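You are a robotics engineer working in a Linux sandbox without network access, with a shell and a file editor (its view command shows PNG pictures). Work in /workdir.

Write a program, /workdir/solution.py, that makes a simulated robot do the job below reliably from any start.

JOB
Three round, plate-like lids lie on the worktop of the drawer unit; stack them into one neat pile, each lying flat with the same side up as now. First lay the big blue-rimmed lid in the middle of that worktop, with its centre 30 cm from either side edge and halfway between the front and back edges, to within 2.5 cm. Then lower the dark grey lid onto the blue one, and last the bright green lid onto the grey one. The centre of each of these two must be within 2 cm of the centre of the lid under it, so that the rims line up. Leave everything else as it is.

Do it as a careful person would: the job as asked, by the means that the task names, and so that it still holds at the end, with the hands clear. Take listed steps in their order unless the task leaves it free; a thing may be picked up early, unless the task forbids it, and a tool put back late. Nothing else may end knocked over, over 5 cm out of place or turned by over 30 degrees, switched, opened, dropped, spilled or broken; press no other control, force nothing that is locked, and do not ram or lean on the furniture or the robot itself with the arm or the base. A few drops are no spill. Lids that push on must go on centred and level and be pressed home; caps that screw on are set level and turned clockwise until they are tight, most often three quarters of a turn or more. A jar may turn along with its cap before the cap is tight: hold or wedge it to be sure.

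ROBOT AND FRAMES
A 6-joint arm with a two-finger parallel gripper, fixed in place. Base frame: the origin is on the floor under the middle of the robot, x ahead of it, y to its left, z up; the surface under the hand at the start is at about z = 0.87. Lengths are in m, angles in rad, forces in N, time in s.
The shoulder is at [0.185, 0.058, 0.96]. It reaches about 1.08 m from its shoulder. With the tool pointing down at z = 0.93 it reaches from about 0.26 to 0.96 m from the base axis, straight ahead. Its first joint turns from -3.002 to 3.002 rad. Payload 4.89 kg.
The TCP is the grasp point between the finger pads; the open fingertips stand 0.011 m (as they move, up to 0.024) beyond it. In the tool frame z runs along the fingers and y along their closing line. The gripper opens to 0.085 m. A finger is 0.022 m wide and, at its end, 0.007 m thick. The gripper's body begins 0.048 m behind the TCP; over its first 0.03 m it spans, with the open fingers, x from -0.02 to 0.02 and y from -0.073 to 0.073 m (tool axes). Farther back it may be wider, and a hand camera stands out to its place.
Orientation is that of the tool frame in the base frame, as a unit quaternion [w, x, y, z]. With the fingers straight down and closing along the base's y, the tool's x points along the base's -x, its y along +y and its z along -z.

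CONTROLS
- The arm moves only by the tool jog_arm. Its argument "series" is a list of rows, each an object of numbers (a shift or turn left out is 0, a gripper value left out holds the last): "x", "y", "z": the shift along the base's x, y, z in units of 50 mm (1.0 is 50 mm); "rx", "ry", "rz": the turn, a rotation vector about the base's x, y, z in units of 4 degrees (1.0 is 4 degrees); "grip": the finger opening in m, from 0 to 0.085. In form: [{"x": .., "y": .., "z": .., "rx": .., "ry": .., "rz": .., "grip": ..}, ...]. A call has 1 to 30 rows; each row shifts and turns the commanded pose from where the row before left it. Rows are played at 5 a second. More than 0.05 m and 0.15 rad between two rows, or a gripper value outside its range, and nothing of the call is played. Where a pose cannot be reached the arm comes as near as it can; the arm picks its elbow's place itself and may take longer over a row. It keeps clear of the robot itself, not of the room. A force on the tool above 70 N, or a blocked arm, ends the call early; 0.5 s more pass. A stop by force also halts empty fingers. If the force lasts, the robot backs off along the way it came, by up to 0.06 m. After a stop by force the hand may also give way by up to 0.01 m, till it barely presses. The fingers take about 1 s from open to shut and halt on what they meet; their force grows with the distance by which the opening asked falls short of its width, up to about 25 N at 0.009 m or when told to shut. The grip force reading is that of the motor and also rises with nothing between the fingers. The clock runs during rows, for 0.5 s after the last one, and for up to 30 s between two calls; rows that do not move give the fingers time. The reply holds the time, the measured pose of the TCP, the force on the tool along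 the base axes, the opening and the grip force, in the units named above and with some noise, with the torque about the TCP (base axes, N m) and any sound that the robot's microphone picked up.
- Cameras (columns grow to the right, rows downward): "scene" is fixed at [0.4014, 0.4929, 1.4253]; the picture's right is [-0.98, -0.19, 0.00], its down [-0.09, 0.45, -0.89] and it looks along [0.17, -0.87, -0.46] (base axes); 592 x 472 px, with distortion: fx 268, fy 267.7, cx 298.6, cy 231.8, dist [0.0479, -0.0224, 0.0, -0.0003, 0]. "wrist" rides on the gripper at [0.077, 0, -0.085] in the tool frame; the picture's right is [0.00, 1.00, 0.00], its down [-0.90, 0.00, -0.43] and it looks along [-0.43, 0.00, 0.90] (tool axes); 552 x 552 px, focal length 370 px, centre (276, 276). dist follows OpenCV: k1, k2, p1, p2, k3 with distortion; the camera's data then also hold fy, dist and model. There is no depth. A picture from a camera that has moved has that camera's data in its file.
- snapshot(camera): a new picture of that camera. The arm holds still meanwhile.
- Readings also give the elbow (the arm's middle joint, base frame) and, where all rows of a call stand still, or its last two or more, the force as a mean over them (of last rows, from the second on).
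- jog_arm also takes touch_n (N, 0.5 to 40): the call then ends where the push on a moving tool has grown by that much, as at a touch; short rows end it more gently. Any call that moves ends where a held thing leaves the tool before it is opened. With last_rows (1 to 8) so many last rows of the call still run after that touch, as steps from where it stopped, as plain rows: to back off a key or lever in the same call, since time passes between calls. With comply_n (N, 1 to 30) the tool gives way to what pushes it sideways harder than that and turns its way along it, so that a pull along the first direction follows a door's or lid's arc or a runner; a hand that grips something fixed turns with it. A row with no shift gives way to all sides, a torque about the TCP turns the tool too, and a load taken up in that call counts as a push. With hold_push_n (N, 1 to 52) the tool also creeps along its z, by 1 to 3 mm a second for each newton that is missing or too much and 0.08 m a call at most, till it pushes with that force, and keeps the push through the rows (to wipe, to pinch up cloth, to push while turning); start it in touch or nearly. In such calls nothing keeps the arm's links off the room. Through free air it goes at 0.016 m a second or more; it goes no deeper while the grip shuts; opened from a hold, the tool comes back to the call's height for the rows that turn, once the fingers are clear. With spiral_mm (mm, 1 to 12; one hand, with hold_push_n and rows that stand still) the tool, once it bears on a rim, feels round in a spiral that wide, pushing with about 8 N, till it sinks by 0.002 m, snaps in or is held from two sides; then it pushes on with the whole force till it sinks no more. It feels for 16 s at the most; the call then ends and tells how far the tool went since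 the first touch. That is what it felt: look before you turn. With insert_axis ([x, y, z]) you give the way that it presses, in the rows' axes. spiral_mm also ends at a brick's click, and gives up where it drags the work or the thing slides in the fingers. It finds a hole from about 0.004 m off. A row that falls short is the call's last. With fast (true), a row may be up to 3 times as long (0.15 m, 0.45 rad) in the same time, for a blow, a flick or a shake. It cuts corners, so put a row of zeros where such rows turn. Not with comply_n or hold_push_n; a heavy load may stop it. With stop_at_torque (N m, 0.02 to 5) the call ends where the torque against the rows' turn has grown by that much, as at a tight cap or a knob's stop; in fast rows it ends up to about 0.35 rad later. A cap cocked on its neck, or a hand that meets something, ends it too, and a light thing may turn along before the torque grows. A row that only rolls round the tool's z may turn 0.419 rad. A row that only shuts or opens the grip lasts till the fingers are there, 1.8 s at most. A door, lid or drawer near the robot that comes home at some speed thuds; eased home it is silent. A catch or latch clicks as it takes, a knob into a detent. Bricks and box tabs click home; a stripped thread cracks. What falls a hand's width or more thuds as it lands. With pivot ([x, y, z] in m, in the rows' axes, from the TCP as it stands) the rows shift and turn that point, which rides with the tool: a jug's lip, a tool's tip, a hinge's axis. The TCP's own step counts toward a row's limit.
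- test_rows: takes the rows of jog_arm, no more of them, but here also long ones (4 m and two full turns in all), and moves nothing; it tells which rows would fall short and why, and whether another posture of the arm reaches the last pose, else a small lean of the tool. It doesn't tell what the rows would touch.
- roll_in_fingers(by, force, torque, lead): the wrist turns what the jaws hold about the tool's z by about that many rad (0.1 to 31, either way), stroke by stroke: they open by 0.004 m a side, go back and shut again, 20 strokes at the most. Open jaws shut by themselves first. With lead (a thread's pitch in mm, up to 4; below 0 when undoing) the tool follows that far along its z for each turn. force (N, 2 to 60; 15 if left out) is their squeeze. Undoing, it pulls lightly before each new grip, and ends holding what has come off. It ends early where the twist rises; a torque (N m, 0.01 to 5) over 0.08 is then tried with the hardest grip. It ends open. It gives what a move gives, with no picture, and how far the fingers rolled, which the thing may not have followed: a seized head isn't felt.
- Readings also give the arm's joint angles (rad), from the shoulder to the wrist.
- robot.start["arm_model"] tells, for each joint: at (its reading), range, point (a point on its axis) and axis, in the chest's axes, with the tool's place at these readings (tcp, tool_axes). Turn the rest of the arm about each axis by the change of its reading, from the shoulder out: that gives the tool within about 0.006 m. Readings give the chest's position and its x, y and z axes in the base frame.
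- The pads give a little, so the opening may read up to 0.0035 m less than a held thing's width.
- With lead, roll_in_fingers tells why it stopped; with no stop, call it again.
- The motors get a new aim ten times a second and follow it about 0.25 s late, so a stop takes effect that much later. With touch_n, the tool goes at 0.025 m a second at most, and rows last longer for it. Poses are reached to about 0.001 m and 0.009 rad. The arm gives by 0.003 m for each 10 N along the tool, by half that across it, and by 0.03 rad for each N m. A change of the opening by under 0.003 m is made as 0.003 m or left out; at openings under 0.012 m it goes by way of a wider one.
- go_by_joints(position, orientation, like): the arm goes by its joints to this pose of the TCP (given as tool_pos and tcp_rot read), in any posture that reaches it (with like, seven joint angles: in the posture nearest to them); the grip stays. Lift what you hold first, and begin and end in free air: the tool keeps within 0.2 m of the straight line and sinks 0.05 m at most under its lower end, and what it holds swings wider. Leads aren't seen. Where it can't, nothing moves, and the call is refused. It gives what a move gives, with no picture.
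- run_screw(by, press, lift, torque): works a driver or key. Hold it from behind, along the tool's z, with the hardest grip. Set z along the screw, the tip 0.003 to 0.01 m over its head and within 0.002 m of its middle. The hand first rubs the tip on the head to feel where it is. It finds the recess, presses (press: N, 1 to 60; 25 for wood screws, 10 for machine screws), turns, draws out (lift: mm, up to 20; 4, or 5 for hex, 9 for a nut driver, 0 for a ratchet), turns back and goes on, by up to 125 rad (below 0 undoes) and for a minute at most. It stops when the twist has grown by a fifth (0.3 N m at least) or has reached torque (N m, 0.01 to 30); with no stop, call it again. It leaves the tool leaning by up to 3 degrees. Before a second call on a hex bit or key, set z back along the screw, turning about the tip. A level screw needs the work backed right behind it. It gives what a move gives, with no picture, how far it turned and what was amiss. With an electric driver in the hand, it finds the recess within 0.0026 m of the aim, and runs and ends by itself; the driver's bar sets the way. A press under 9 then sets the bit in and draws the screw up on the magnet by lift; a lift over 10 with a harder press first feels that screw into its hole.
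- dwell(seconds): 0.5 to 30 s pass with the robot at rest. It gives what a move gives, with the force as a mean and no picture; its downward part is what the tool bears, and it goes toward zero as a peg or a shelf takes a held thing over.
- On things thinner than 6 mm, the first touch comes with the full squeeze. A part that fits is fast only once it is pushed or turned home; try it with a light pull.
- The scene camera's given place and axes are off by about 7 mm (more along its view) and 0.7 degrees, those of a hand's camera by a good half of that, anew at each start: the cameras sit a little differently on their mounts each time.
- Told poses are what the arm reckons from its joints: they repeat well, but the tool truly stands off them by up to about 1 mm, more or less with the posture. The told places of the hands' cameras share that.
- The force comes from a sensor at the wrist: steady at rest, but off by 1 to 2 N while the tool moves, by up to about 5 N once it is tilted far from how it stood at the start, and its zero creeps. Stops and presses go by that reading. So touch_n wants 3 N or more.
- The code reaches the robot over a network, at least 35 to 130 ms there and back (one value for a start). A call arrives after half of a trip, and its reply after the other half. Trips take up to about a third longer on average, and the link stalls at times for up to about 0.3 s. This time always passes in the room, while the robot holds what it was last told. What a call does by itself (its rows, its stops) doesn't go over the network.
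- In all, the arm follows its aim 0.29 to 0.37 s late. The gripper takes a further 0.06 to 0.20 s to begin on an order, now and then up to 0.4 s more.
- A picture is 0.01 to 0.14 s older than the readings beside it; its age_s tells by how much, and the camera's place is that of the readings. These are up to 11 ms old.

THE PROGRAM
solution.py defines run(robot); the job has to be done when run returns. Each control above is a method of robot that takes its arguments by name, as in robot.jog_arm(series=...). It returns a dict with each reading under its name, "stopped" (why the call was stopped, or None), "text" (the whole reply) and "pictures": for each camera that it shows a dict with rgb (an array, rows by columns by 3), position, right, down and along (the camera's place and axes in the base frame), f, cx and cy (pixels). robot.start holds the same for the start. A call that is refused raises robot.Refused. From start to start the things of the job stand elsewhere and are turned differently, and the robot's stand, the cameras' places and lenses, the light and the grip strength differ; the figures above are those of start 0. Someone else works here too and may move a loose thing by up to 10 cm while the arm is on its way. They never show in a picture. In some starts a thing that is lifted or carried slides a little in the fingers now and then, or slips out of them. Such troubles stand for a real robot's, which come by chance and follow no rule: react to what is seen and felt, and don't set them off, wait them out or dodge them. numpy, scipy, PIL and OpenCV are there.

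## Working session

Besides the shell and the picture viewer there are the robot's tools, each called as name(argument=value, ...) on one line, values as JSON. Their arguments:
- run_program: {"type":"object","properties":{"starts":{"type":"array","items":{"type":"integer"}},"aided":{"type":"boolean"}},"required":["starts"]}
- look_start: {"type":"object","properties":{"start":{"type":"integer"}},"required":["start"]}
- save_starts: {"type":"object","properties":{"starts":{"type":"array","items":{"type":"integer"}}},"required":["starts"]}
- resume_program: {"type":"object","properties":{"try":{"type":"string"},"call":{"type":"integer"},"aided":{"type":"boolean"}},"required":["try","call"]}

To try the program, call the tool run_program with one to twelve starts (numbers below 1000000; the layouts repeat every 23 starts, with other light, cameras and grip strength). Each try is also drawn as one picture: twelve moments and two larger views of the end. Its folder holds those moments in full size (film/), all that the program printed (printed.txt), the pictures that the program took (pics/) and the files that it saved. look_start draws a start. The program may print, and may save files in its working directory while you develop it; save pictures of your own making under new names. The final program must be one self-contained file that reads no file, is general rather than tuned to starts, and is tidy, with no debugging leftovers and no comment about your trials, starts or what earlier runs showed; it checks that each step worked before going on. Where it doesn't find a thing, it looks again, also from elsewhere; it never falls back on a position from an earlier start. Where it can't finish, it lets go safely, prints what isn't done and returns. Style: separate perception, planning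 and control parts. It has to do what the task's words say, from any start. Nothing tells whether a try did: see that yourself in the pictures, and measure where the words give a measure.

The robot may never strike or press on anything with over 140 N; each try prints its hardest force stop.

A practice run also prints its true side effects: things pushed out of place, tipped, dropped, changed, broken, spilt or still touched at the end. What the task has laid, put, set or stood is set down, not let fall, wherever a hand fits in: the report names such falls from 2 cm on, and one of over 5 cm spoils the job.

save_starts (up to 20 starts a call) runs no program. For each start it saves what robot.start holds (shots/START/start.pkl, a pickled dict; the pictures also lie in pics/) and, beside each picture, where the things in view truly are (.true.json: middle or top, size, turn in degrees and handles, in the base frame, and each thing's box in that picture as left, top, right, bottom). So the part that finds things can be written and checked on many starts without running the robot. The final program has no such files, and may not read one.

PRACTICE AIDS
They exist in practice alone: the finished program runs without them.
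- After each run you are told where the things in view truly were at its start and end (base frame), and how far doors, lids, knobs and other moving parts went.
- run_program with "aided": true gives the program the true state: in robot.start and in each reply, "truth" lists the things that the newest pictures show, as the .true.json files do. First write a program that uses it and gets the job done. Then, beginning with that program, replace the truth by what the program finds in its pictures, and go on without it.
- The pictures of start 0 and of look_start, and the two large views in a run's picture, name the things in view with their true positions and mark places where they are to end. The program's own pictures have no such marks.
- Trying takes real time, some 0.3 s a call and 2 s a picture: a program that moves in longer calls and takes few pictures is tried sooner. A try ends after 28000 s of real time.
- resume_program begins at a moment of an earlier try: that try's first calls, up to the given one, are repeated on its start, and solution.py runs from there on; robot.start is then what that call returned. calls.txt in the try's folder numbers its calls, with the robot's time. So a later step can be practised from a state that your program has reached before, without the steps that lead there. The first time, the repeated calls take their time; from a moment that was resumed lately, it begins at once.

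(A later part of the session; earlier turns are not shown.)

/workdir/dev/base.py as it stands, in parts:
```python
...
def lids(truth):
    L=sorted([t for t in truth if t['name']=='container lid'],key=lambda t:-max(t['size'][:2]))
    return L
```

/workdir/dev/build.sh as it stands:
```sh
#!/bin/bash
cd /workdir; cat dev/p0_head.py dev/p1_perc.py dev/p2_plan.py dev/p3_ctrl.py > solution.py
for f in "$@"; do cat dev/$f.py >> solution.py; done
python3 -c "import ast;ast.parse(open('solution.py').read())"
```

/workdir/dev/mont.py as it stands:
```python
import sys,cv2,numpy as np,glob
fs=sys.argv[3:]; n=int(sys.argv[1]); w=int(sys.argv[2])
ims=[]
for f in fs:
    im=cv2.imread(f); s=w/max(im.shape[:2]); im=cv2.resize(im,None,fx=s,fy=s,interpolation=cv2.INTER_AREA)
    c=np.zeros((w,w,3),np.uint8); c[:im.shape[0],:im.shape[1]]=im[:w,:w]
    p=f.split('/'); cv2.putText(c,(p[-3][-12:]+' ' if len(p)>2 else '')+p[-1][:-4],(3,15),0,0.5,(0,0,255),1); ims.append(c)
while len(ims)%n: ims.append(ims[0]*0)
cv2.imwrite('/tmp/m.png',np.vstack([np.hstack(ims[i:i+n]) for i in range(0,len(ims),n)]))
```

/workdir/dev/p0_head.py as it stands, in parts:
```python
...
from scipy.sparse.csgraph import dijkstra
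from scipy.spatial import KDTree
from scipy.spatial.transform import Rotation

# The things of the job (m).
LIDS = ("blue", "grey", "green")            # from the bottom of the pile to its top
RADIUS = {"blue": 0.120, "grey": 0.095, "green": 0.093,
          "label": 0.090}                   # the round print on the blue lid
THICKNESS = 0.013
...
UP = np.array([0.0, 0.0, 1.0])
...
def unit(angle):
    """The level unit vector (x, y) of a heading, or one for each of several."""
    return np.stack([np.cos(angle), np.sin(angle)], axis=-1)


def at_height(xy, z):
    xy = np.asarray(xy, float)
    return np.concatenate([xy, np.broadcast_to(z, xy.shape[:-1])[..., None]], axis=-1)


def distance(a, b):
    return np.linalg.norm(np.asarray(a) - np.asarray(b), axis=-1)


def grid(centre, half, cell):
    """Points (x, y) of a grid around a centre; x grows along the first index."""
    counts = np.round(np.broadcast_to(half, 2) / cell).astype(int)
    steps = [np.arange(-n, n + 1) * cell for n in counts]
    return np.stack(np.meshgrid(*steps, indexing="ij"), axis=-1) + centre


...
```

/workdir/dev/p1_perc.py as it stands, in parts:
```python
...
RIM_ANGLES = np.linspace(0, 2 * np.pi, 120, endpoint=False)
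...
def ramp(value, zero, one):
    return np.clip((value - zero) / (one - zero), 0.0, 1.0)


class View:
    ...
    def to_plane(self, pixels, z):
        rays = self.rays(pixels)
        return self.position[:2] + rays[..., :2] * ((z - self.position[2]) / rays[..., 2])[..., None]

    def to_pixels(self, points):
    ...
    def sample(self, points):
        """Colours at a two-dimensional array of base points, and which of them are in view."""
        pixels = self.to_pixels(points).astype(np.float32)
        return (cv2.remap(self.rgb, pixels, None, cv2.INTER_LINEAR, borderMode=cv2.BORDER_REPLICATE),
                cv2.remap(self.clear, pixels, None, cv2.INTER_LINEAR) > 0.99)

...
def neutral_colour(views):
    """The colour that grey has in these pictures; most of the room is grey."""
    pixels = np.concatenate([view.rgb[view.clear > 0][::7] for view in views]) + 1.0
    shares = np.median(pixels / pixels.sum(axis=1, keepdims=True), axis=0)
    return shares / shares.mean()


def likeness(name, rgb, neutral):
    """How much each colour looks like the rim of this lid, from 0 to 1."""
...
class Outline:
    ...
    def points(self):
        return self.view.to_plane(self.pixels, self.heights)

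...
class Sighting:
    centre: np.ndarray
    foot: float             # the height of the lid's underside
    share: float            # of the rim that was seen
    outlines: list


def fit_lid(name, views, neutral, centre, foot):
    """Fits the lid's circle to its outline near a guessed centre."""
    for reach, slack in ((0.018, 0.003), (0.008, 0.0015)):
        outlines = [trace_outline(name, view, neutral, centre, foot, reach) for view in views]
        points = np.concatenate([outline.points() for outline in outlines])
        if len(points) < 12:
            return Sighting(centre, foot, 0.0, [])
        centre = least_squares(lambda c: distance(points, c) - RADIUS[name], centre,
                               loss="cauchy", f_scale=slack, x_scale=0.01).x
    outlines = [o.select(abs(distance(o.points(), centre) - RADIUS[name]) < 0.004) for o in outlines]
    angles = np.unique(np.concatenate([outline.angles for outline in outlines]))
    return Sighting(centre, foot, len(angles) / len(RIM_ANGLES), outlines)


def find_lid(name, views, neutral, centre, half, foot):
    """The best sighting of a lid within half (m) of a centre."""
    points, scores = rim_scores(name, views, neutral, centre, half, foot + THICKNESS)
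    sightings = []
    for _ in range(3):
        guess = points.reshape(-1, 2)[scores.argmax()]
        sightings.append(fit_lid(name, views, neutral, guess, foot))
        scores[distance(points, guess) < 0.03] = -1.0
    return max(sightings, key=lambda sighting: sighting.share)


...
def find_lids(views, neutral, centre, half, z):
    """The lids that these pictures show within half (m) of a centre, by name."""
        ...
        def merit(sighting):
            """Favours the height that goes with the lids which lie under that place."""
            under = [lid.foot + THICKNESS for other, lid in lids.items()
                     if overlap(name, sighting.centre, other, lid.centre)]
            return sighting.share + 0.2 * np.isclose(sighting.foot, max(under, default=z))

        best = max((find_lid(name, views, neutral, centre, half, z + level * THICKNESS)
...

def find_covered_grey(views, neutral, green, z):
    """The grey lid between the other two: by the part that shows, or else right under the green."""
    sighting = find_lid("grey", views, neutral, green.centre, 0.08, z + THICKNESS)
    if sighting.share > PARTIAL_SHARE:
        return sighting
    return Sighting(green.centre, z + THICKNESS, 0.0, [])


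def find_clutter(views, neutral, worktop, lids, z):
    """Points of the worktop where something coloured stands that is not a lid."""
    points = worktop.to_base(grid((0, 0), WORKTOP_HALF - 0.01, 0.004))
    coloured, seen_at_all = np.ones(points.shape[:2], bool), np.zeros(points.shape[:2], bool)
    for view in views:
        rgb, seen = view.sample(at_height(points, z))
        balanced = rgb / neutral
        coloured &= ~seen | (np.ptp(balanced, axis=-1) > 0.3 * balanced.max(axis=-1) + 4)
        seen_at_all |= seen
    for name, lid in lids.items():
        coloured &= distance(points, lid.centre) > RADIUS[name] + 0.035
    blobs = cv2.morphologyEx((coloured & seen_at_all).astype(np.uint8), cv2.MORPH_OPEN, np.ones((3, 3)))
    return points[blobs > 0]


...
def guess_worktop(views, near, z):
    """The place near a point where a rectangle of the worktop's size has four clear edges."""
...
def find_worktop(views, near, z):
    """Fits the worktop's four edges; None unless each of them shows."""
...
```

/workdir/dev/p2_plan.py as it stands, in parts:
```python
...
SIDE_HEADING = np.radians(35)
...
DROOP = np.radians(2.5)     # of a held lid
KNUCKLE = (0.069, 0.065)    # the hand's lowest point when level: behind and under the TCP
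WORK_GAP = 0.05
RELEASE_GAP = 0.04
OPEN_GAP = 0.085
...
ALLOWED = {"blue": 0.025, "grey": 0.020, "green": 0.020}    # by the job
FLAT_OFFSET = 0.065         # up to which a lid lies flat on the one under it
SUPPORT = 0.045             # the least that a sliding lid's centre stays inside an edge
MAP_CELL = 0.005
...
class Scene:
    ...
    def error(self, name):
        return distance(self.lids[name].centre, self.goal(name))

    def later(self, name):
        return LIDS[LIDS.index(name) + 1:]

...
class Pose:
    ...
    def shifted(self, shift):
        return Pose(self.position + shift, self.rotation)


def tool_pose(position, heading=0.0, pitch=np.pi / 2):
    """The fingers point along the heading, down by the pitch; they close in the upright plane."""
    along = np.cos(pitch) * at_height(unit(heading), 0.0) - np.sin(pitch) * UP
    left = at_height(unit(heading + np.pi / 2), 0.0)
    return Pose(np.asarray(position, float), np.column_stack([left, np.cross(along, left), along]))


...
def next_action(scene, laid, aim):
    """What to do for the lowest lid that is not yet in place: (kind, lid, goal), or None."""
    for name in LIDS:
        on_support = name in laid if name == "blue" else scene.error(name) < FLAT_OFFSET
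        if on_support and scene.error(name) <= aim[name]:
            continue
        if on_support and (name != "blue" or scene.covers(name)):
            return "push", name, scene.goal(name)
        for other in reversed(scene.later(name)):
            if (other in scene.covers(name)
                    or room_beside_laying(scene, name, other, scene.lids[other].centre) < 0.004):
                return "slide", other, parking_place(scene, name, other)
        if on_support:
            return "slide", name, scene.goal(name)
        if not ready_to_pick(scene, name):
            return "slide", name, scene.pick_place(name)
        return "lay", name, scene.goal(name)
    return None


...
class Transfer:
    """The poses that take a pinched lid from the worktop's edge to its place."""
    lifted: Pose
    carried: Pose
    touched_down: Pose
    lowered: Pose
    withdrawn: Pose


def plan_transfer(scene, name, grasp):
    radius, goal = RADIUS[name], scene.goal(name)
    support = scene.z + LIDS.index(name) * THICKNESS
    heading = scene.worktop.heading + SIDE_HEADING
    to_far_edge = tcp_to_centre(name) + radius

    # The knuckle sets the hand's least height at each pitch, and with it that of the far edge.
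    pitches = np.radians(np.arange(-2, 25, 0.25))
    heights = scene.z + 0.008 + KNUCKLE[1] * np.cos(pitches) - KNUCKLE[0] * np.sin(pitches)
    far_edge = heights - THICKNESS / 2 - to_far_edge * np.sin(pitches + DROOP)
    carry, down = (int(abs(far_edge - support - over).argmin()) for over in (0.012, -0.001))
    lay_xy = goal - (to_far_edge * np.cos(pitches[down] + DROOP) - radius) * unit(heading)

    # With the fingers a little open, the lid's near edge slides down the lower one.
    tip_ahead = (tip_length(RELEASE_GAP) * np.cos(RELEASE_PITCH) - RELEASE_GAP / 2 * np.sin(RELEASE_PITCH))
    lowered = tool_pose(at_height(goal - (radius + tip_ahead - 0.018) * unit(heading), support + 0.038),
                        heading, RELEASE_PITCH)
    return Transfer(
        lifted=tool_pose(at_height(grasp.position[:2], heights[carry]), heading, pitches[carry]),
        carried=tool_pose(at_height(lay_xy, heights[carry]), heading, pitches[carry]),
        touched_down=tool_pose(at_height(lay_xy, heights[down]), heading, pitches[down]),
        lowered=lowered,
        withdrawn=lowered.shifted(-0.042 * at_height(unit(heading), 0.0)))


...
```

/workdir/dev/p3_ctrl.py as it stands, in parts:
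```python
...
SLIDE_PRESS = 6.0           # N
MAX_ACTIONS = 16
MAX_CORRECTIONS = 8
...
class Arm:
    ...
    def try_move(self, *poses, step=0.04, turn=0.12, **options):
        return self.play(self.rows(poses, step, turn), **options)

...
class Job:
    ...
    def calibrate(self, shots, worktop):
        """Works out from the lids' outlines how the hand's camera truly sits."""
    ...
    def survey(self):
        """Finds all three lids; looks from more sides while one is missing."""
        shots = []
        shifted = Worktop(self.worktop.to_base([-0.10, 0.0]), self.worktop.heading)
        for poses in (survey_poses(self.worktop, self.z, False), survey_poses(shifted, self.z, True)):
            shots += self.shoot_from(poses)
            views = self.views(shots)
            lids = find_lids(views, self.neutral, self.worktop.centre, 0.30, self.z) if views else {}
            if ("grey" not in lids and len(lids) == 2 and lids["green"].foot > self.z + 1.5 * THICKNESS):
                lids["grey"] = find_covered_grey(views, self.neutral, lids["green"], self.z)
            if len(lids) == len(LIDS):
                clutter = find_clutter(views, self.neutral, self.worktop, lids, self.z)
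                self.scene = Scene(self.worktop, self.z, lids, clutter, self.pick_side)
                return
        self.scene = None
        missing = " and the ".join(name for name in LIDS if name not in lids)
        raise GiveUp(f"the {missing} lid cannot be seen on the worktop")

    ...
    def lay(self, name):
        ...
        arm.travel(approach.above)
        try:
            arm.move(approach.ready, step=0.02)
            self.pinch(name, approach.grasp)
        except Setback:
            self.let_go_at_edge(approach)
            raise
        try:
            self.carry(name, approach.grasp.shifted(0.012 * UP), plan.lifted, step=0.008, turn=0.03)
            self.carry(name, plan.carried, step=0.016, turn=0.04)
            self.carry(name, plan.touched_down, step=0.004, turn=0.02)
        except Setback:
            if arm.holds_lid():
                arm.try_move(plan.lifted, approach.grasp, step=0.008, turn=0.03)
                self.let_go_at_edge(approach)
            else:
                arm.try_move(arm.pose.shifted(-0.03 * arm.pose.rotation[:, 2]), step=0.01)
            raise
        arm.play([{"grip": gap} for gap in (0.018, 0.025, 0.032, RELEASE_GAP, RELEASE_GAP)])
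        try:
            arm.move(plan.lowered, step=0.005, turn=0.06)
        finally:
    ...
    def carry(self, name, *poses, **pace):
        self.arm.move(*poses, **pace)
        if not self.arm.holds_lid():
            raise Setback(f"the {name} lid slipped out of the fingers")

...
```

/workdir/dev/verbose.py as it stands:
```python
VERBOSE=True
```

```bash
cd /workdir; grep -n -v "^   \." runs/013_start5/printed.txt | cut -c1-200; grep -n -A12 "^lay" runs/013_start5/printed.txt | grep "   \." | cut -c1-175 | head -24; ls runs/013_start5/pics | tail -20
```

```text
6:  worktop [ 0.599 -0.43 ] 0.0011 mount [ 0.004  0.003 -0.006 -0.003 -0.004  0.011] t 21.2
7:  pick side 0.05
11:  survey t 49.9 z 0.8700 blue[ 0.492 -0.27 ]L0s0.99 grey[ 0.461 -0.612]L0s0.94 green[ 0.785 -0.219]L0s0.65 clutter 0  [0.491, -0.27, 0.876]t0 [0.461, -0.61, 0.876]t0 [0.781, -0.22, 0.876]t0
12:slide: grey lid
14:  confirm [ 0.46 -0.61] 0.85
25:  survey t 72.7 z 0.8701 blue[ 0.491 -0.27 ]L0s0.98 grey[ 0.404 -0.672]L0s0.79 green[ 0.784 -0.218]L0s0.66 clutter 0  [0.491, -0.27, 0.876]t0 [0.406, -0.669, 0.876]t0 [0.781, -0.22, 0.876]t0
26:slide: blue lid
28:  confirm [ 0.491 -0.27 ] 0.76
39:  survey t 96.0 z 0.8704 blue[ 0.362 -0.38 ]L0s1.00 grey[ 0.405 -0.672]L0s0.81 green[ 0.784 -0.218]L0s0.65 clutter 0  [0.363, -0.38, 0.876]t0 [0.406, -0.669, 0.876]t0 [0.781, -0.22, 0.876]t0
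40:lay: blue lid
42:  confirm [ 0.363 -0.38 ] 0.78
59:  survey t 138.5 z 0.8704 blue[ 0.59  -0.439]L0s1.00 grey[ 0.405 -0.671]L0s0.81 green[ 0.784 -0.219]L0s0.64 clutter 0  [0.59, -0.438, 0.876]t0 [0.406, -0.669, 0.876]t0 [0.781, -0.22, 0.876]t0
60:slide: blue lid
62:  confirm [ 0.59  -0.439] 0.78
73:  survey t 160.5 z 0.8704 blue[ 0.598 -0.432]L0s1.00 grey[ 0.405 -0.672]L0s0.81 green[ 0.783 -0.219]L0s0.63 clutter 0  [0.598, -0.432, 0.876]t0 [0.406, -0.669, 0.876]t0 [0.781, -0.22, 0.876]t0
74:slide: grey lid
76:  confirm [ 0.405 -0.669] 0.88
87:  survey t 192.6 z 0.8704 blue[ 0.598 -0.432]L0s1.00 grey[ 0.342 -0.383]L0s0.95 green[ 0.784 -0.219]L0s0.64 clutter 0  [0.598, -0.432, 0.876]t0 [0.343, -0.383, 0.876]t0 [0.781, -0.22, 0.876]t0
88:lay: grey lid
90:  confirm [ 0.342 -0.383] 0.9
107:  survey t 234.1 z 0.8704 blue[ 0.598 -0.432]L0s1.00 grey[ 0.595 -0.435]L1s1.00 green[ 0.784 -0.219]L0s0.64 clutter 0  [0.598, -0.432, 0.876]t0 [0.595, -0.435, 0.889]t0 [0.781, -0.22, 0.876]t0
108:slide: green lid
110:  confirm [ 0.78 -0.22] 1.0
121:  survey t 270.5 z 0.8704 blue[ 0.598 -0.432]L0s1.00 grey[ 0.595 -0.435]L1s1.00 green[ 0.339 -0.38 ]L0s1.00 clutter 0  [0.598, -0.432, 0.876]t0 [0.595, -0.435, 0.889]t0 [0.34, -0.38, 0.876]t0
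122:lay: green lid
124:  confirm [ 0.339 -0.38 ] 1.0
146:not done: the grey lid cannot be seen on the worktop
147:the blue lid is not known to be in place
148:the grey lid is not known to be in place
149:the green lid is not known to be in place
41-   . 98.5 [ 0.361 -0.38   1.021] 0.0852 [0.1, 0.1, 0.2]  [0.363, -0.38, 0.876]t0 [0.406, -0.669, 0.876]t0 [0.781, -0.22, 0.876]t0
43-   . 100.0 [ 0.362 -0.38   1.021] 0.0504 [0.0, 0.4, 0.1]  [0.363, -0.38, 0.876]t0 [0.406, -0.669, 0.876]t0 [0.781, -0.22, 0.876]t0
44-   . 103.0 [ 0.226 -0.476  0.997] 0.0504 [3.4, 1.2, -0.5]  [0.363, -0.38, 0.876]t0 [0.406, -0.669, 0.876]t0 [0.781, -0.22, 0.876]t0
45-   . 105.0 [ 0.226 -0.476  0.877] 0.0504 [7.1, 1.9, -0.8]  [0.363, -0.38, 0.876]t0 [0.406, -0.669, 0.876]t0 [0.781, -0.22, 0.876]t0
46-   . 108.2 [ 0.27  -0.443  0.876] 0.0504 [6.9, 1.8, -1.5]  [0.363, -0.38, 0.876]t0 [0.406, -0.669, 0.876]t0 [0.781, -0.22, 0.876]t0
47-   . 109.9 [ 0.27  -0.443  0.877] 0.0125 [7.4, 2.3, -0.1]  [0.363, -0.379, 0.877]t0 [0.406, -0.669, 0.876]t0 [0.781, -0.22, 0.876]t0
48-   . 112.2 [ 0.271 -0.444  0.932] 0.0127 [6.4, 2.0, -2.3]  [0.362, -0.382, 0.912]t11 [0.406, -0.669, 0.876]t0 [0.781, -0.22, 0.876]t0
49-   . 116.1 [ 0.513 -0.49   0.932] 0.0127 [5.9, 2.0, -1.7]  [0.605, -0.428, 0.913]t10 [0.406, -0.669, 0.876]t0 [0.781, -0.22, 0.876]t0
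50-   . 117.4 [ 0.512 -0.491  0.929] 0.0127 [6.1, 1.6, -1.6]  [0.603, -0.429, 0.906]t12 [0.406, -0.669, 0.876]t0 [0.781, -0.22, 0.876]t0
51-   . 120.1 [ 0.512 -0.491  0.929] 0.0401 [5.9, 1.9, -1.1]  [0.6, -0.431, 0.897]t10 [0.406, -0.669, 0.876]t0 [0.781, -0.22, 0.876]t0
52-   . 122.6 [ 0.513 -0.49   0.909] 0.0401 [3.4, 1.1, -0.7]  [0.599, -0.432, 0.89]t7 [0.406, -0.669, 0.876]t0 [0.781, -0.22, 0.876]t0
89-   . 195.3 [ 0.341 -0.382  1.02 ] 0.0852 [0.4, 0.0, 0.5]  [0.598, -0.432, 0.876]t0 [0.343, -0.383, 0.876]t0 [0.781, -0.22, 0.876]t0
91-   . 196.9 [ 0.342 -0.382  1.02 ] 0.0504 [0.5, -0.1, 0.2]  [0.598, -0.432, 0.876]t0 [0.343, -0.383, 0.876]t0 [0.781, -0.22, 0.876]t0
92-   . 200.7 [ 0.227 -0.464  0.997] 0.0504 [3.4, 1.1, -0.5]  [0.598, -0.432, 0.876]t0 [0.343, -0.383, 0.876]t0 [0.781, -0.22, 0.876]t0
93-   . 202.8 [ 0.226 -0.464  0.876] 0.0504 [7.2, 2.1, -0.6]  [0.598, -0.432, 0.876]t0 [0.343, -0.383, 0.876]t0 [0.781, -0.22, 0.876]t0
94-   . 205.9 [ 0.271 -0.432  0.876] 0.0504 [7.0, 2.0, -1.1]  [0.598, -0.432, 0.876]t0 [0.343, -0.383, 0.876]t0 [0.781, -0.22, 0.876]t0
95-   . 207.6 [ 0.271 -0.432  0.877] 0.0127 [6.8, 2.3, 0.1]  [0.598, -0.432, 0.876]t0 [0.343, -0.383, 0.877]t0 [0.781, -0.22, 0.876]t0
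96-   . 209.9 [ 0.271 -0.433  0.933] 0.0132 [6.3, 1.8, -2.0]  [0.598, -0.432, 0.876]t0 [0.342, -0.384, 0.919]t10 [0.781, -0.22, 0.876]t0
97-   . 214.1 [ 0.531 -0.479  0.933] 0.0127 [5.7, 2.3, -1.5]  [0.598, -0.432, 0.876]t0 [0.602, -0.429, 0.92]t9 [0.781, -0.22, 0.876]t0
98-   . 215.4 [ 0.531 -0.48   0.93 ] 0.0127 [6.0, 2.1, -1.0]  [0.598, -0.432, 0.876]t0 [0.601, -0.432, 0.912]t12 [0.781, -0.22, 0.876]t0
99-   . 217.7 [ 0.531 -0.48   0.93 ] 0.0408 [6.2, 2.5, -1.1]  [0.598, -0.432, 0.876]t0 [0.598, -0.434, 0.904]t9 [0.781, -0.22, 0.876]t0
100-   . 220.2 [ 0.533 -0.478  0.922] 0.0408 [3.3, 1.3, -0.6]  [0.598, -0.432, 0.876]t0 [0.598, -0.434, 0.903]t8 [0.781, -0.22, 0.876]t0
123-   . 273.1 [ 0.338 -0.38   1.02 ] 0.0847 [0.6, 0.2, 0.3]  [0.598, -0.432, 0.876]t0 [0.595, -0.435, 0.889]t0 [0.34, -0.38, 0.876]t0
125-   . 274.7 [ 0.338 -0.38   1.02 ] 0.0499 [0.8, 0.1, 0.6]  [0.598, -0.432, 0.876]t0 [0.595, -0.435, 0.889]t0 [0.34, -0.38, 0.876]t0
200_wrist.json
200_wrist.png
203_wrist.json
203_wrist.png
221_wrist.json
221_wrist.png
224_wrist.json
224_wrist.png
227_wrist.json
227_wrist.png
230_wrist.json
230_wrist.png
233_wrist.json
233_wrist.png
237_wrist.json
237_wrist.png
240_wrist.json
240_wrist.png
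243_wrist.json
243_wrist.png
```

View /workdir/runs/013_start5/film.png

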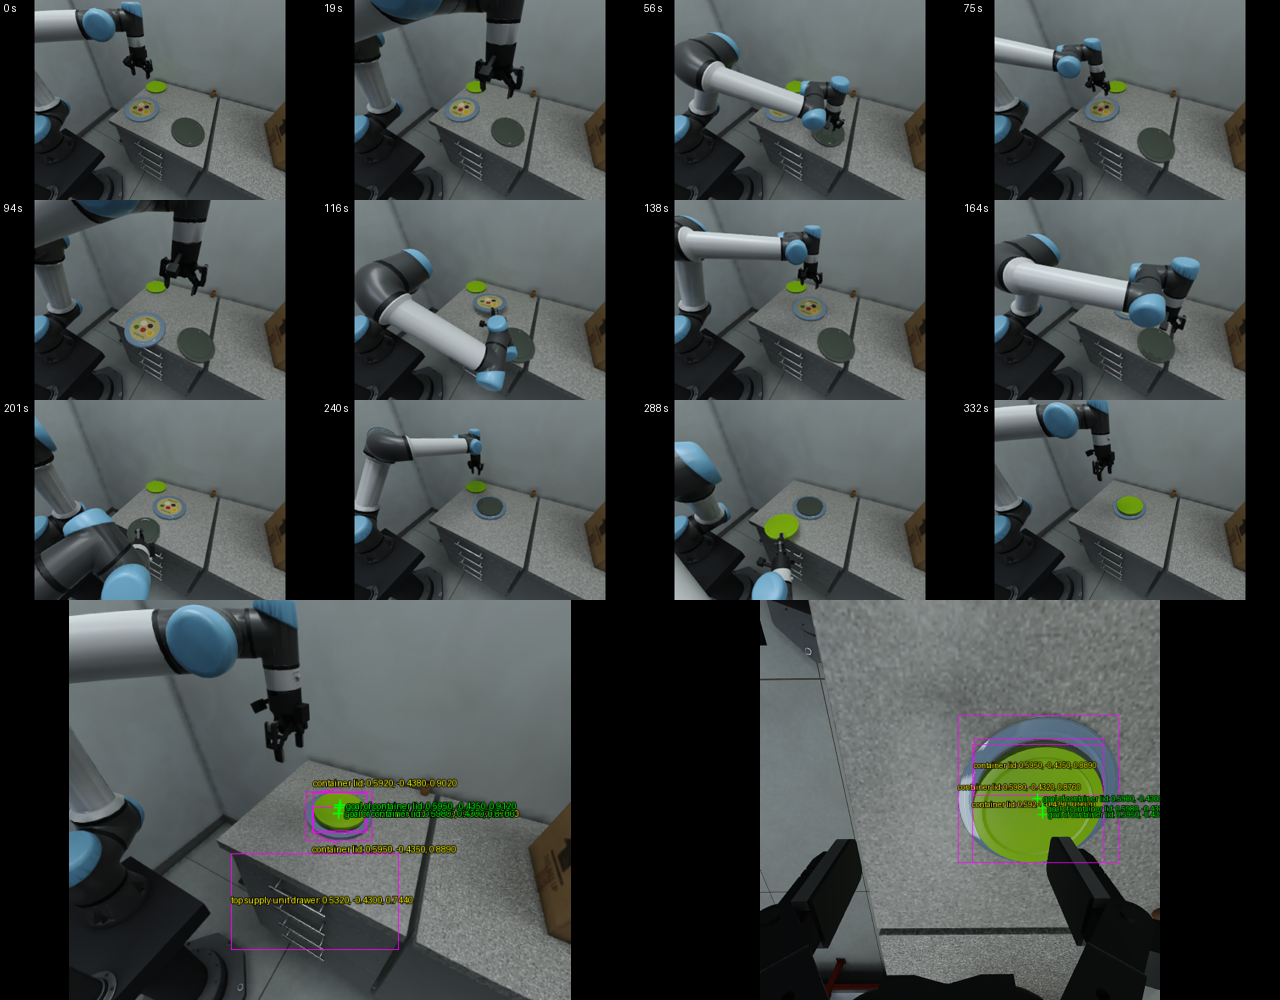

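```bash
cd /workdir; cat runs/013_start5/pics/221_wrist.json; echo; python3 dev/mont.py 3 450 runs/013_start5/pics/22[147]_wrist.png runs/013_start5/pics/23[037]_wrist.png
```

```text
{"position": [0.2835, -0.2994, 1.3066], "right": [0.0021, 1.0, -0.0029], "down": [0.9039, -0.0007, 0.4278], "along": [0.4278, -0.0035, -0.9039], "f": 369.9, "cx": 276.0, "cy": 276.0, "age_s": 0.105}
```

View /tmp/m.png

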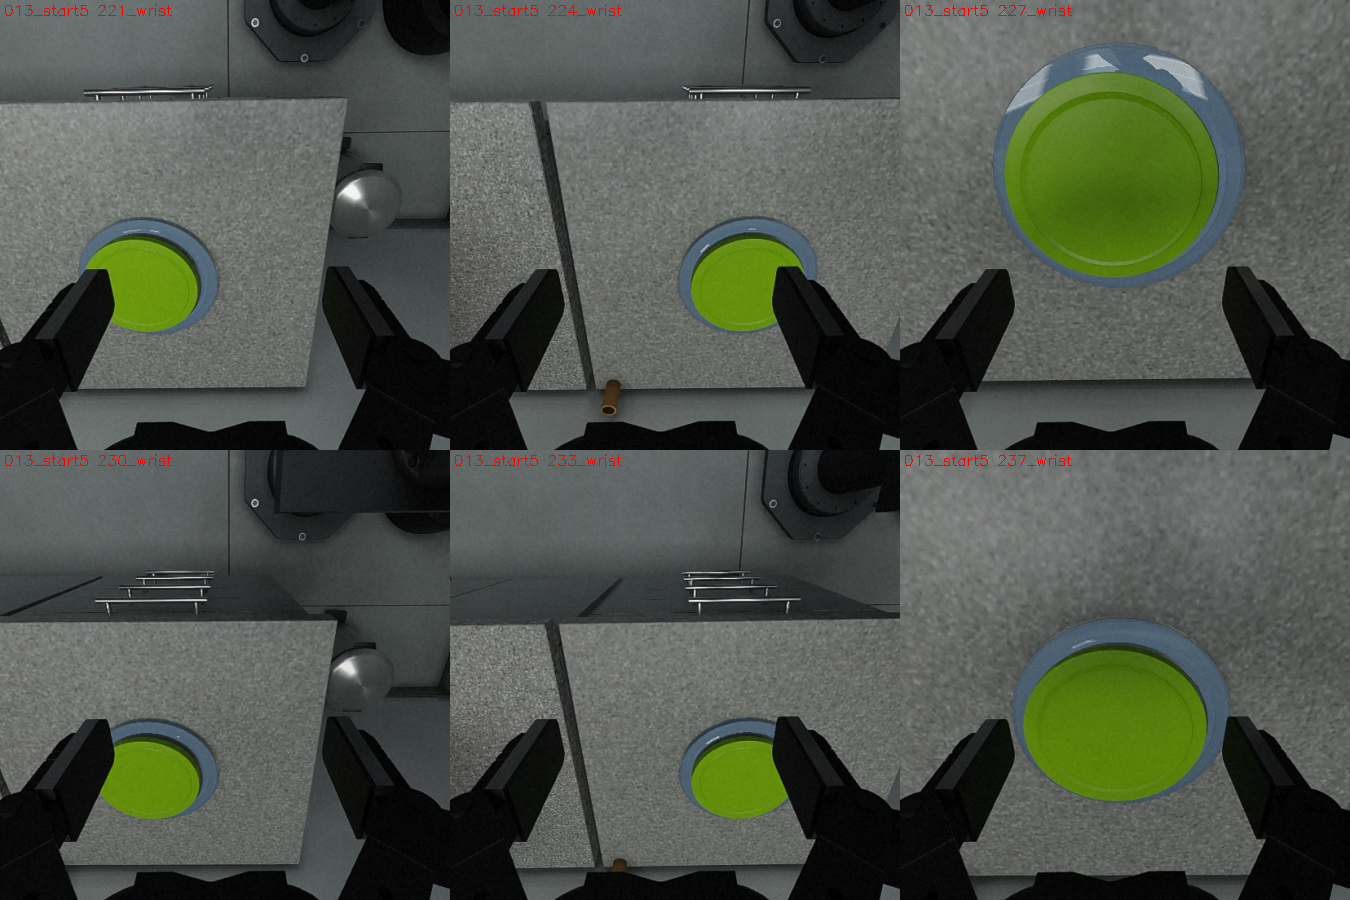

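```bash
cd /workdir; cat > dev/off.py <<'EOF'
import json,glob,re,sys,numpy as np
from PIL import Image
src=''.join(open(f'/workdir/dev/{p}.py').read() for p in ('p0_head','p1_perc','p2_plan','p3_ctrl'))
exec(compile(src,'sol','exec'))
np.set_printoptions(precision=4,suppress=True,linewidth=200)
_s=json.load(open('/workdir/start0/pics/000_wrist.json'))
_R0=Rotation.from_quat([0.0,1.0,-0.001,0.0]).as_matrix(); _p0=np.array([0.3394,-0.2856,1.129])
_C0=np.column_stack([_s[k] for k in ('right','down','along')]); _TC=_R0.T@_C0; _tc=_R0.T@(np.array(_s['position'])-_p0)
def shot(run,n,gap=0.085):
    j=json.load(open(f'/workdir/runs/{run}/pics/{n:03d}_wrist.json'))
    j['rgb']=np.array(Image.open(f'/workdir/runs/{run}/pics/{n:03d}_wrist.png').convert('RGB'))
    C=np.column_stack([j[k] for k in ('right','down','along')]); R=C@_TC.T
    return j,(np.array(j['position'])-R@_tc,R,gap)
def numbers(run): return sorted(int(f.split('/')[-1].split('_')[0]) for f in glob.glob(f'/workdir/runs/{run}/pics/*_wrist.png'))
def setup(run):
    class R: start=None
    job=Job(R); ns=[n for n in numbers(run) if n>0][:5]
    shots=[shot(run,n) for n in ns]
    job.neutral=neutral_colour(job.views(shots))
    c=np.mean([h[0][:2] for _,h in shots[:3]],axis=0)
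    g=guess_worktop(job.views(shots),c,job.z); job.calibrate(shots,g); job.worktop=find_worktop(job.views(shots),g.centre,job.z)
    return job
EOF
cat > dev/t1.py <<'EOF'
exec(open('/workdir/dev/off.py').read())
run='013_start5'; job=setup(run); print(job.worktop,job.mount,numbers(run))
for ns in ([221,224,227],[221,224,227,230,233,237,240,243]):
    views=job.views([shot(run,n) for n in ns])
    for name in LIDS:
        for lv in range(3):
            s=find_lid(name,views,job.neutral,job.worktop.centre,0.3,0.8704+lv*THICKNESS)
            r=np.concatenate([distance(o.points(),s.centre)-RADIUS[name] for o in s.outlines]) if s.outlines else np.zeros(0)
            print(name,lv,s.centre,round(s.share,2),len(r),'sup %.0f'%np.exp(-(r/0.002)**2).sum(),[ (len(o.pixels), round(1000*np.mean(distance(o.points(),s.centre)-RADIUS[name]),1)) for o in s.outlines if len(o.pixels)])
EOF
python3 dev/t1.py 2>&1 | sed 's/np.float64//g'
```

```text
Worktop(centre=array([ 0.5992, -0.43  ]), heading=(0.0010124842712608227)) [ 0.004   0.0034 -0.0057 -0.0035 -0.004   0.0111] [0, 4, 8, 11, 15, 18, 25, 28, 32, 34, 39, 48, 51, 54, 57, 62, 70, 74, 77, 79, 100, 103, 107, 109, 114, 122, 125, 128, 131, 135, 144, 148, 151, 153, 172, 175, 178, 180, 185, 194, 197, 200, 203, 221, 224, 227, 230, 233, 237, 240, 243]
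blue 0 [ 0.5985 -0.4323] 1.0 245 sup 186 [(64, (-0.7)), (76, (-0.6)), (105, (0.3))]
blue 1 [ 0.5882 -0.4326] 0.8 146 sup 76 [(47, (-1.8)), (54, (-1.8)), (45, (-1.0))]
blue 2 [ 0.5763 -0.4324] 0.57 104 sup 57 [(32, (-0.7)), (35, (-1.2)), (37, (-0.1))]
grey 0 [ 0.7648 -0.3236] 0.12 20 sup 10 [(11, (-0.9)), (2, (-0.9)), (7, (0.7))]
grey 1 [ 0.7947 -0.4265] 0.14 19 sup 11 [(5, (-0.2)), (4, (-1.0)), (10, (-0.1))]
grey 2 [ 0.7809 -0.4501] 0.09 17 sup 7 [(4, (0.0)), (5, (-1.6)), (8, (-0.4))]
green 0 [ 0.6112 -0.4398] 0.93 152 sup 74 [(54, (-0.0)), (54, (-0.2)), (44, (0.8))]
green 1 [ 0.6002 -0.4401] 1.0 188 sup 98 [(70, (0.4)), (62, (-0.5)), (56, (1.4))]
green 2 [ 0.591  -0.4381] 1.0 286 sup 246 [(84, (-0.5)), (82, (0.4)), (120, (0.2))]
blue 0 [ 0.5993 -0.4325] 1.0 599 sup 428 [(64, (-0.5)), (82, (-0.7)), (106, (0.0)), (50, (-0.9)), (50, (-1.0)), (70, (-0.4)), (107, (-0.2)), (70, (-0.7))]
blue 1 [ 0.5918 -0.4349] 0.99 329 sup 160 [(56, (-1.1)), (41, (-1.9)), (40, (-2.3)), (50, (-0.1)), (33, (-0.5)), (16, (-2.7)), (51, (-1.3)), (42, (0.0))]
blue 2 [ 0.5825 -0.435 ] 0.99 213 sup 102 [(44, (-1.2)), (24, (-2.8)), (14, (-3.1)), (37, (0.4)), (32, (0.1)), (40, (0.1)), (22, (0.1))]
grey 0 [ 0.5333 -0.2686] 0.15 41 sup 22 [(10, (0.3)), (1, (3.3)), (4, (-0.3)), (9, (0.8)), (6, (-0.3)), (2, (-0.0)), (9, (-1.5))]
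grey 1 [ 0.4884 -0.2839] 0.12 50 sup 27 [(9, (1.0)), (10, (-1.2)), (8, (0.1)), (8, (0.4)), (6, (-0.5)), (9, (-0.8))]
grey 2 [ 0.7826 -0.4289] 0.14 48 sup 20 [(5, (-0.1)), (5, (-0.1)), (8, (-0.1)), (4, (0.1)), (4, (-1.6)), (5, (-0.0)), (6, (-0.6)), (11, (-0.8))]
green 0 [ 0.6077 -0.4463] 0.99 267 sup 139 [(43, (2.2)), (28, (-0.4)), (51, (0.8)), (25, (-0.8)), (19, (-1.6)), (17, (2.0)), (27, (-0.9)), (57, (-0.2))]
green 1 [ 0.6015 -0.4393] 1.0 450 sup 198 [(58, (0.0)), (69, (0.3)), (67, (0.7)), (48, (-0.8)), (62, (-0.6)), (23, (3.3)), (68, (-0.1)), (55, (-1.1))]
green 2 [ 0.5918 -0.4384] 1.0 772 sup 583 [(84, (-0.5)), (82, (0.3)), (120, (0.3)), (85, (-0.6)), (79, (-0.3)), (107, (0.5)), (119, (-0.2)), (96, (-0.3))]
```

```bash
cd /workdir; cat > dev/t1.py <<'EOF'
exec(open('/workdir/dev/off.py').read())
run='013_start5'; job=setup(run)
for ns in ([221,224,227],[221,224,227,230,233,237,240,243]):
    views=job.views([shot(run,n) for n in ns])
    s=fit_lid('grey',views,job.neutral,np.array([0.591,-0.438]),0.8704+THICKNESS)
    print(s.centre,s.share,[len(o.pixels) for o in s.outlines])
    s=find_lid('grey',views,job.neutral,np.array([0.591,-0.438]),0.08,0.8704+THICKNESS)
    print(s.centre,s.share,[len(o.pixels) for o in s.outlines])
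im=[]
for n,(x,y) in ((221,(90,255)),(224,(270,255)),(240,(160,120)),(243,(160,120))):
    a=shot(run,n)[0]['rgb']; w=190 if n<230 else 280
    im.append(cv2.resize((a[y:y+w,x:x+w].astype(float)*1.5).clip(0,255).astype(np.uint8),(600,600),interpolation=cv2.INTER_NEAREST))
Image.fromarray(np.vstack([np.hstack(im[:2]),np.hstack(im[2:])])).save('/tmp/m.png')
EOF
python3 dev/t1.py 2>&1 | sed 's/np.float64//g'
```

```text
[ 0.591 -0.438] 0.0 []
[ 0.4698 -0.2996] 0.1 [9, 3, 8]
[ 0.6002 -0.4359] 0.11666666666666667 [0, 0, 0, 12, 0, 0, 0, 2]
[ 0.4884 -0.2839] 0.11666666666666667 [9, 0, 10, 8, 0, 8, 6, 9]
```

View /tmp/m.png

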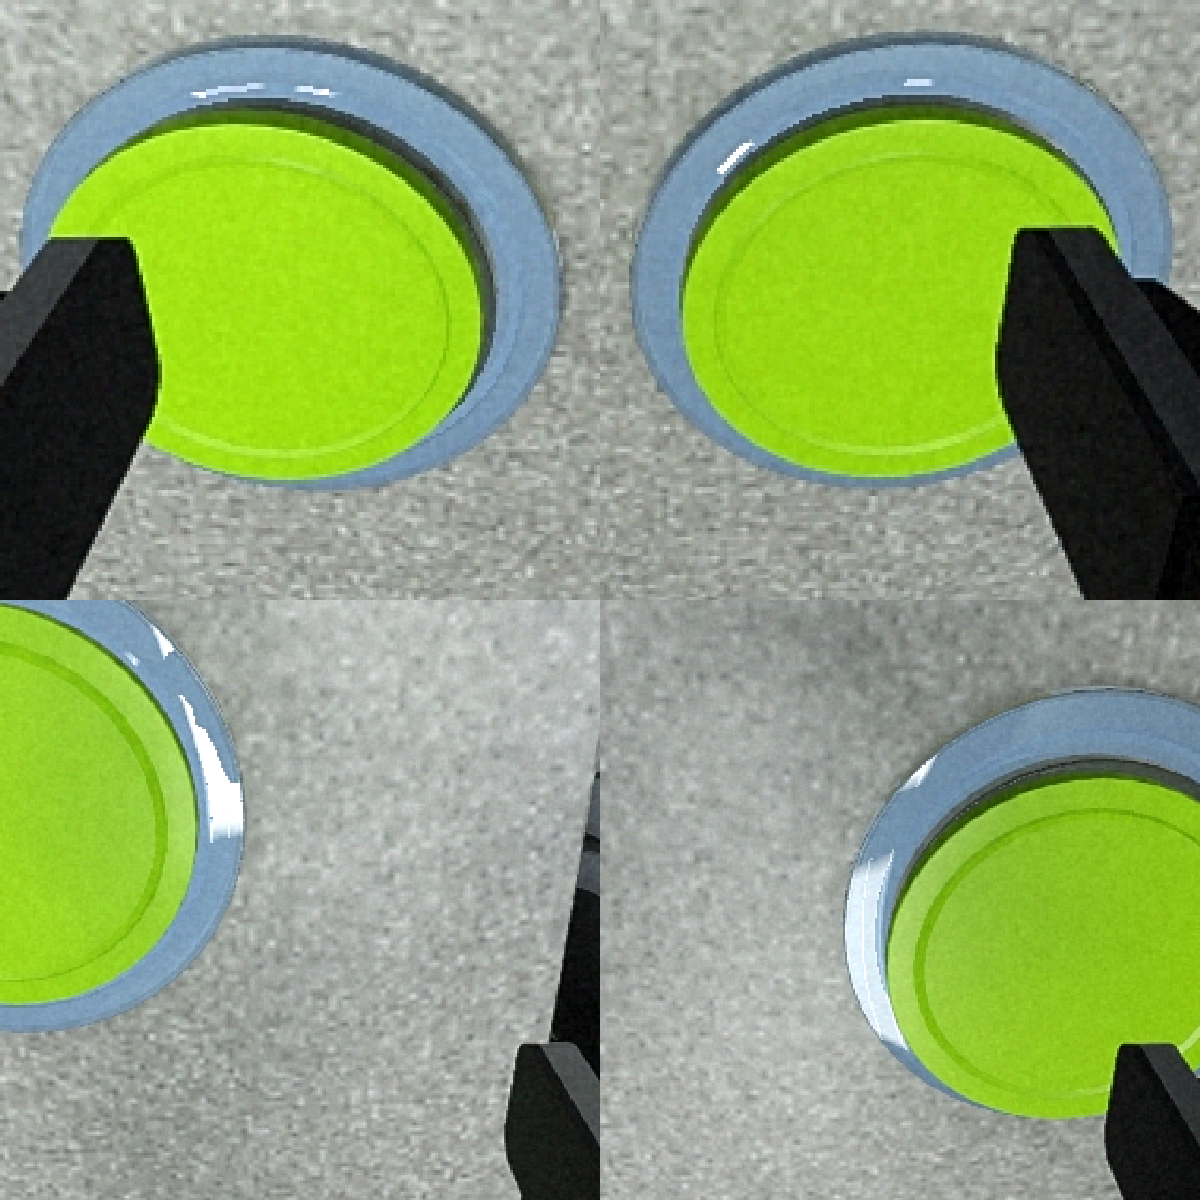

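```bash
cd /workdir; python3 - <<'EOF'
p=open('dev/p1_perc.py').read()
p=p.replace('''    share: float            # of the rim that was seen
    outlines: list
''','''    share: float = 0.0      # of the rim that was seen
    support: float = 0.0    # how many points of the outlines lie on the fitted circle
    outlines: tuple = ()
''')
p=p.replace('''            return Sighting(centre, foot, 0.0, [])
        centre''','''            return Sighting(centre, foot)
        centre''')
p=p.replace('''    return Sighting(centre, foot, len(angles) / len(RIM_ANGLES), outlines)
''','''    support = np.exp(-((distance(points, centre) - RADIUS[name]) / 0.002) ** 2).sum()
    return Sighting(centre, foot, len(angles) / len(RIM_ANGLES), support, tuple(outlines))
''')
p=p.replace('''    return max(sightings, key=lambda sighting: sighting.share)
''','''    return max(sightings, key=lambda sighting: sighting.support)
''')
p=p.replace('''            return sighting.share + 0.2 * np.isclose(sighting.foot, max(under, default=z))
''','''            return sighting.support * (1.3 if np.isclose(sighting.foot, max(under, default=z)) else 1.0)
''')
a=p.index('def find_covered_grey'); b=p.index('def find_clutter')
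p=p[:a]+'''def find_covered_grey(views, neutral, blue, green):
    """The grey lid between the other two, by where it hides the blue lid's rim and where not."""
    foot = blue.foot + THICKNESS
    points = grid(blue.centre, RADIUS["blue"], 0.0015).reshape(-1, 2)
    radii = distance(points, blue.centre)
    points = at_height(points[(radii > RADIUS["label"]) & (radii < RADIUS["blue"] - 0.004)], foot)
    centres = grid(green.centre, 0.04, 0.002).reshape(-1, 1, 2)
    scores = -1e4 * distance(centres[:, 0], green.centre) ** 2
    for view in views:
        rgb, seen = (values[0] for values in view.sample(points[None]))
        is_blue, is_green = (likeness(name, rgb, neutral) for name in ("blue", "green"))
        if np.sum(is_blue * seen) < 100:
            continue
        brightness = rgb.sum(axis=-1) / np.median(rgb[seen & (is_blue > 0.5)].sum(axis=-1))
        hidden = np.maximum(ramp(brightness, 0.75, 0.55), (1 - is_blue) * ramp(brightness, 0.9, 0.7))
        covered = np.any([distance(view.to_plane(view.to_pixels(points), z), centres) < RADIUS["grey"]
                          for z in (foot + 0.002, foot + THICKNESS)], axis=0)
        scores += covered @ ((2 * hidden - 1) * (1 - is_green) * seen)
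    return Sighting(centres[scores.argmax(), 0], foot)


'''+p[b:]
open('dev/p1_perc.py','w').write(p)
p=open('dev/p3_ctrl.py').read()
p=p.replace('find_covered_grey(views, self.neutral, lids["green"], self.z)','find_covered_grey(views, self.neutral, lids["blue"], lids["green"])')
open('dev/p3_ctrl.py','w').write(p)
EOF
cat > dev/t1.py <<'EOF'
exec(open('/workdir/dev/off.py').read())
import time
run='013_start5'; job=setup(run)
for ns in ([221,224,227],[221,224,227,230,233,237,240,243],[221],[224],[227]):
    views=job.views([shot(run,n) for n in ns])
    t=time.time();lids=find_lids(views,job.neutral,job.worktop.centre,0.3,0.8704);t1=time.time()
    print({n:(l.centre,round(l.foot,3)) for n,l in lids.items()})
    print(find_covered_grey(views,job.neutral,lids['blue'],lids['green']).centre,t1-t,time.time()-t1)
EOF
python3 dev/t1.py 2>&1 | sed 's/np.float64//g'
```

```text
{'blue': (array([ 0.5985, -0.4322]), 0.87), 'green': (array([ 0.5911, -0.4381]), 0.896)}
[ 0.5971 -0.4361] 0.34194350242614746 3.1892826557159424
{'blue': (array([ 0.5993, -0.4325]), 0.87), 'green': (array([ 0.5917, -0.4383]), 0.896)}
[ 0.5957 -0.4363] 0.7867128849029541 6.798614501953125
{'blue': (array([ 0.5994, -0.435 ]), 0.87), 'green': (array([ 0.592, -0.44 ]), 0.896)}
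[ 0.596 -0.436] 0.2187211513519287 1.1466219425201416
{'blue': (array([ 0.5988, -0.4318]), 0.87), 'green': (array([ 0.5906, -0.4382]), 0.896)}
[ 0.5966 -0.4362] 0.20868754386901855 0.692359447479248
{'blue': (array([ 0.5981, -0.4321]), 0.87), 'green': (array([ 0.5914, -0.4374]), 0.896)}
[ 0.5974 -0.4354] 0.28514957427978516 1.0294225215911865
```

```bash
cd /workdir; python3 - <<'EOF'
p=open('dev/p0_head.py').read()
p=p.replace("from scipy.spatial import KDTree\n","from scipy.spatial import KDTree\nfrom scipy.spatial.distance import cdist\n")
open('dev/p0_head.py','w').write(p)
p=open('dev/p1_perc.py').read()
p=p.replace('''    centres = grid(green.centre, 0.04, 0.002).reshape(-1, 1, 2)
    scores = -1e4 * distance(centres[:, 0], green.centre) ** 2
''','''    centres = grid(green.centre, 0.04, 0.002).reshape(-1, 2)
    scores = -1e4 * distance(centres, green.centre) ** 2
''')
p=p.replace("np.any([distance(view.to_plane(view.to_pixels(points), z), centres) <","np.any([cdist(centres, view.to_plane(view.to_pixels(points), z)) <")
p=p.replace("centres[scores.argmax(), 0]","centres[scores.argmax()]")
open('dev/p1_perc.py','w').write(p)

p=open('dev/p2_plan.py').read()
p=p.replace('''    lifted: Pose
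    carried: Pose
''','''    lifted: Pose
    raised: Pose
    carried: Pose
''')
p=p.replace('''    lay_xy = goal - (to_far_edge * np.cos(pitches[down] + DROOP) - radius) * unit(heading)
''','''    lay_xy = goal - (to_far_edge * np.cos(pitches[down] + DROOP) - radius) * unit(heading)
    inward = (lay_xy - grasp.position[:2]) / distance(lay_xy, grasp.position[:2])
''')
p=p.replace('''        lifted=tool_pose(at_height(grasp.position[:2], heights[carry]), heading, pitches[carry]),
''','''        lifted=grasp.shifted(0.015 * UP),
        raised=tool_pose(at_height(grasp.position[:2] + 0.05 * inward, heights[carry]), heading, pitches[carry]),
''')
p=p.replace('''    radius, goal = RADIUS[name], scene.goal(name)
    support = scene.z + LIDS.index(name) * THICKNESS
    heading = scene.worktop.heading + SIDE_HEADING
''','''    heading = scene.worktop.heading + SIDE_HEADING
    radius, goal = RADIUS[name], scene.goal(name) + RELEASE_DRAG[name] * unit(heading)
    support = scene.z + LIDS.index(name) * THICKNESS
''')
p=p.replace('''WORK_GAP = 0.05
''','''RELEASE_DRAG = {"blue": 0.009, "grey": 0.004, "green": 0.004}    # by the finger as it leaves
WORK_GAP = 0.05
''')
p=p.replace('''FLAT_OFFSET = 0.065         # up to which a lid lies flat on the one under it
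''','')
p=p.replace('''    def later(self, name):''','''    def lies_on_support(self, name):
        """Whether the grey or the green lid is far enough on the one before it to lie flat."""
        return self.error(name) < RADIUS[LIDS[LIDS.index(name) - 1]] - 0.02

    def later(self, name):''')
p=p.replace("else scene.error(name) < FLAT_OFFSET","else scene.lies_on_support(name)")
open('dev/p2_plan.py','w').write(p)
p=open('dev/p3_ctrl.py').read()
p=p.replace("self.carry(name, approach.grasp.shifted(0.012 * UP), plan.lifted, step=0.008, turn=0.03)","self.carry(name, plan.lifted, plan.raised, step=0.008, turn=0.03)")
p=p.replace("arm.try_move(plan.lifted, approach.grasp, step=0.008, turn=0.03)","arm.try_move(plan.raised, plan.lifted, approach.grasp, step=0.008, turn=0.03)")
p=p.replace("MAX_ACTIONS = 16","MAX_ACTIONS = 22")
open('dev/p3_ctrl.py','w').write(p)
EOF
cat >> dev/verbose.py <<'EOF'
_run=run
def run(robot):
    import sys,io
    out=sys.stdout; f=open('log.txt','w'); sys.stdout=f
    try: _run(robot)
    finally:
        sys.stdout=out; f.close()
        L=[l.strip() for l in open('log.txt') if not l.startswith(' ')]
        print(' | '.join(l.replace(' lid','').replace(' from its aim','').replace('the ','').replace(' is in place,','')[:90] for l in L))
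EOF
python3 dev/t1.py | head -2; dev/build.sh dbg verbose
```

```text
{'blue': (array([ 0.5985, -0.4322]), 0.87), 'green': (array([ 0.5911, -0.4381]), 0.896)}
[ 0.5971 -0.4361] 0.3254568576812744 0.5178611278533936
```

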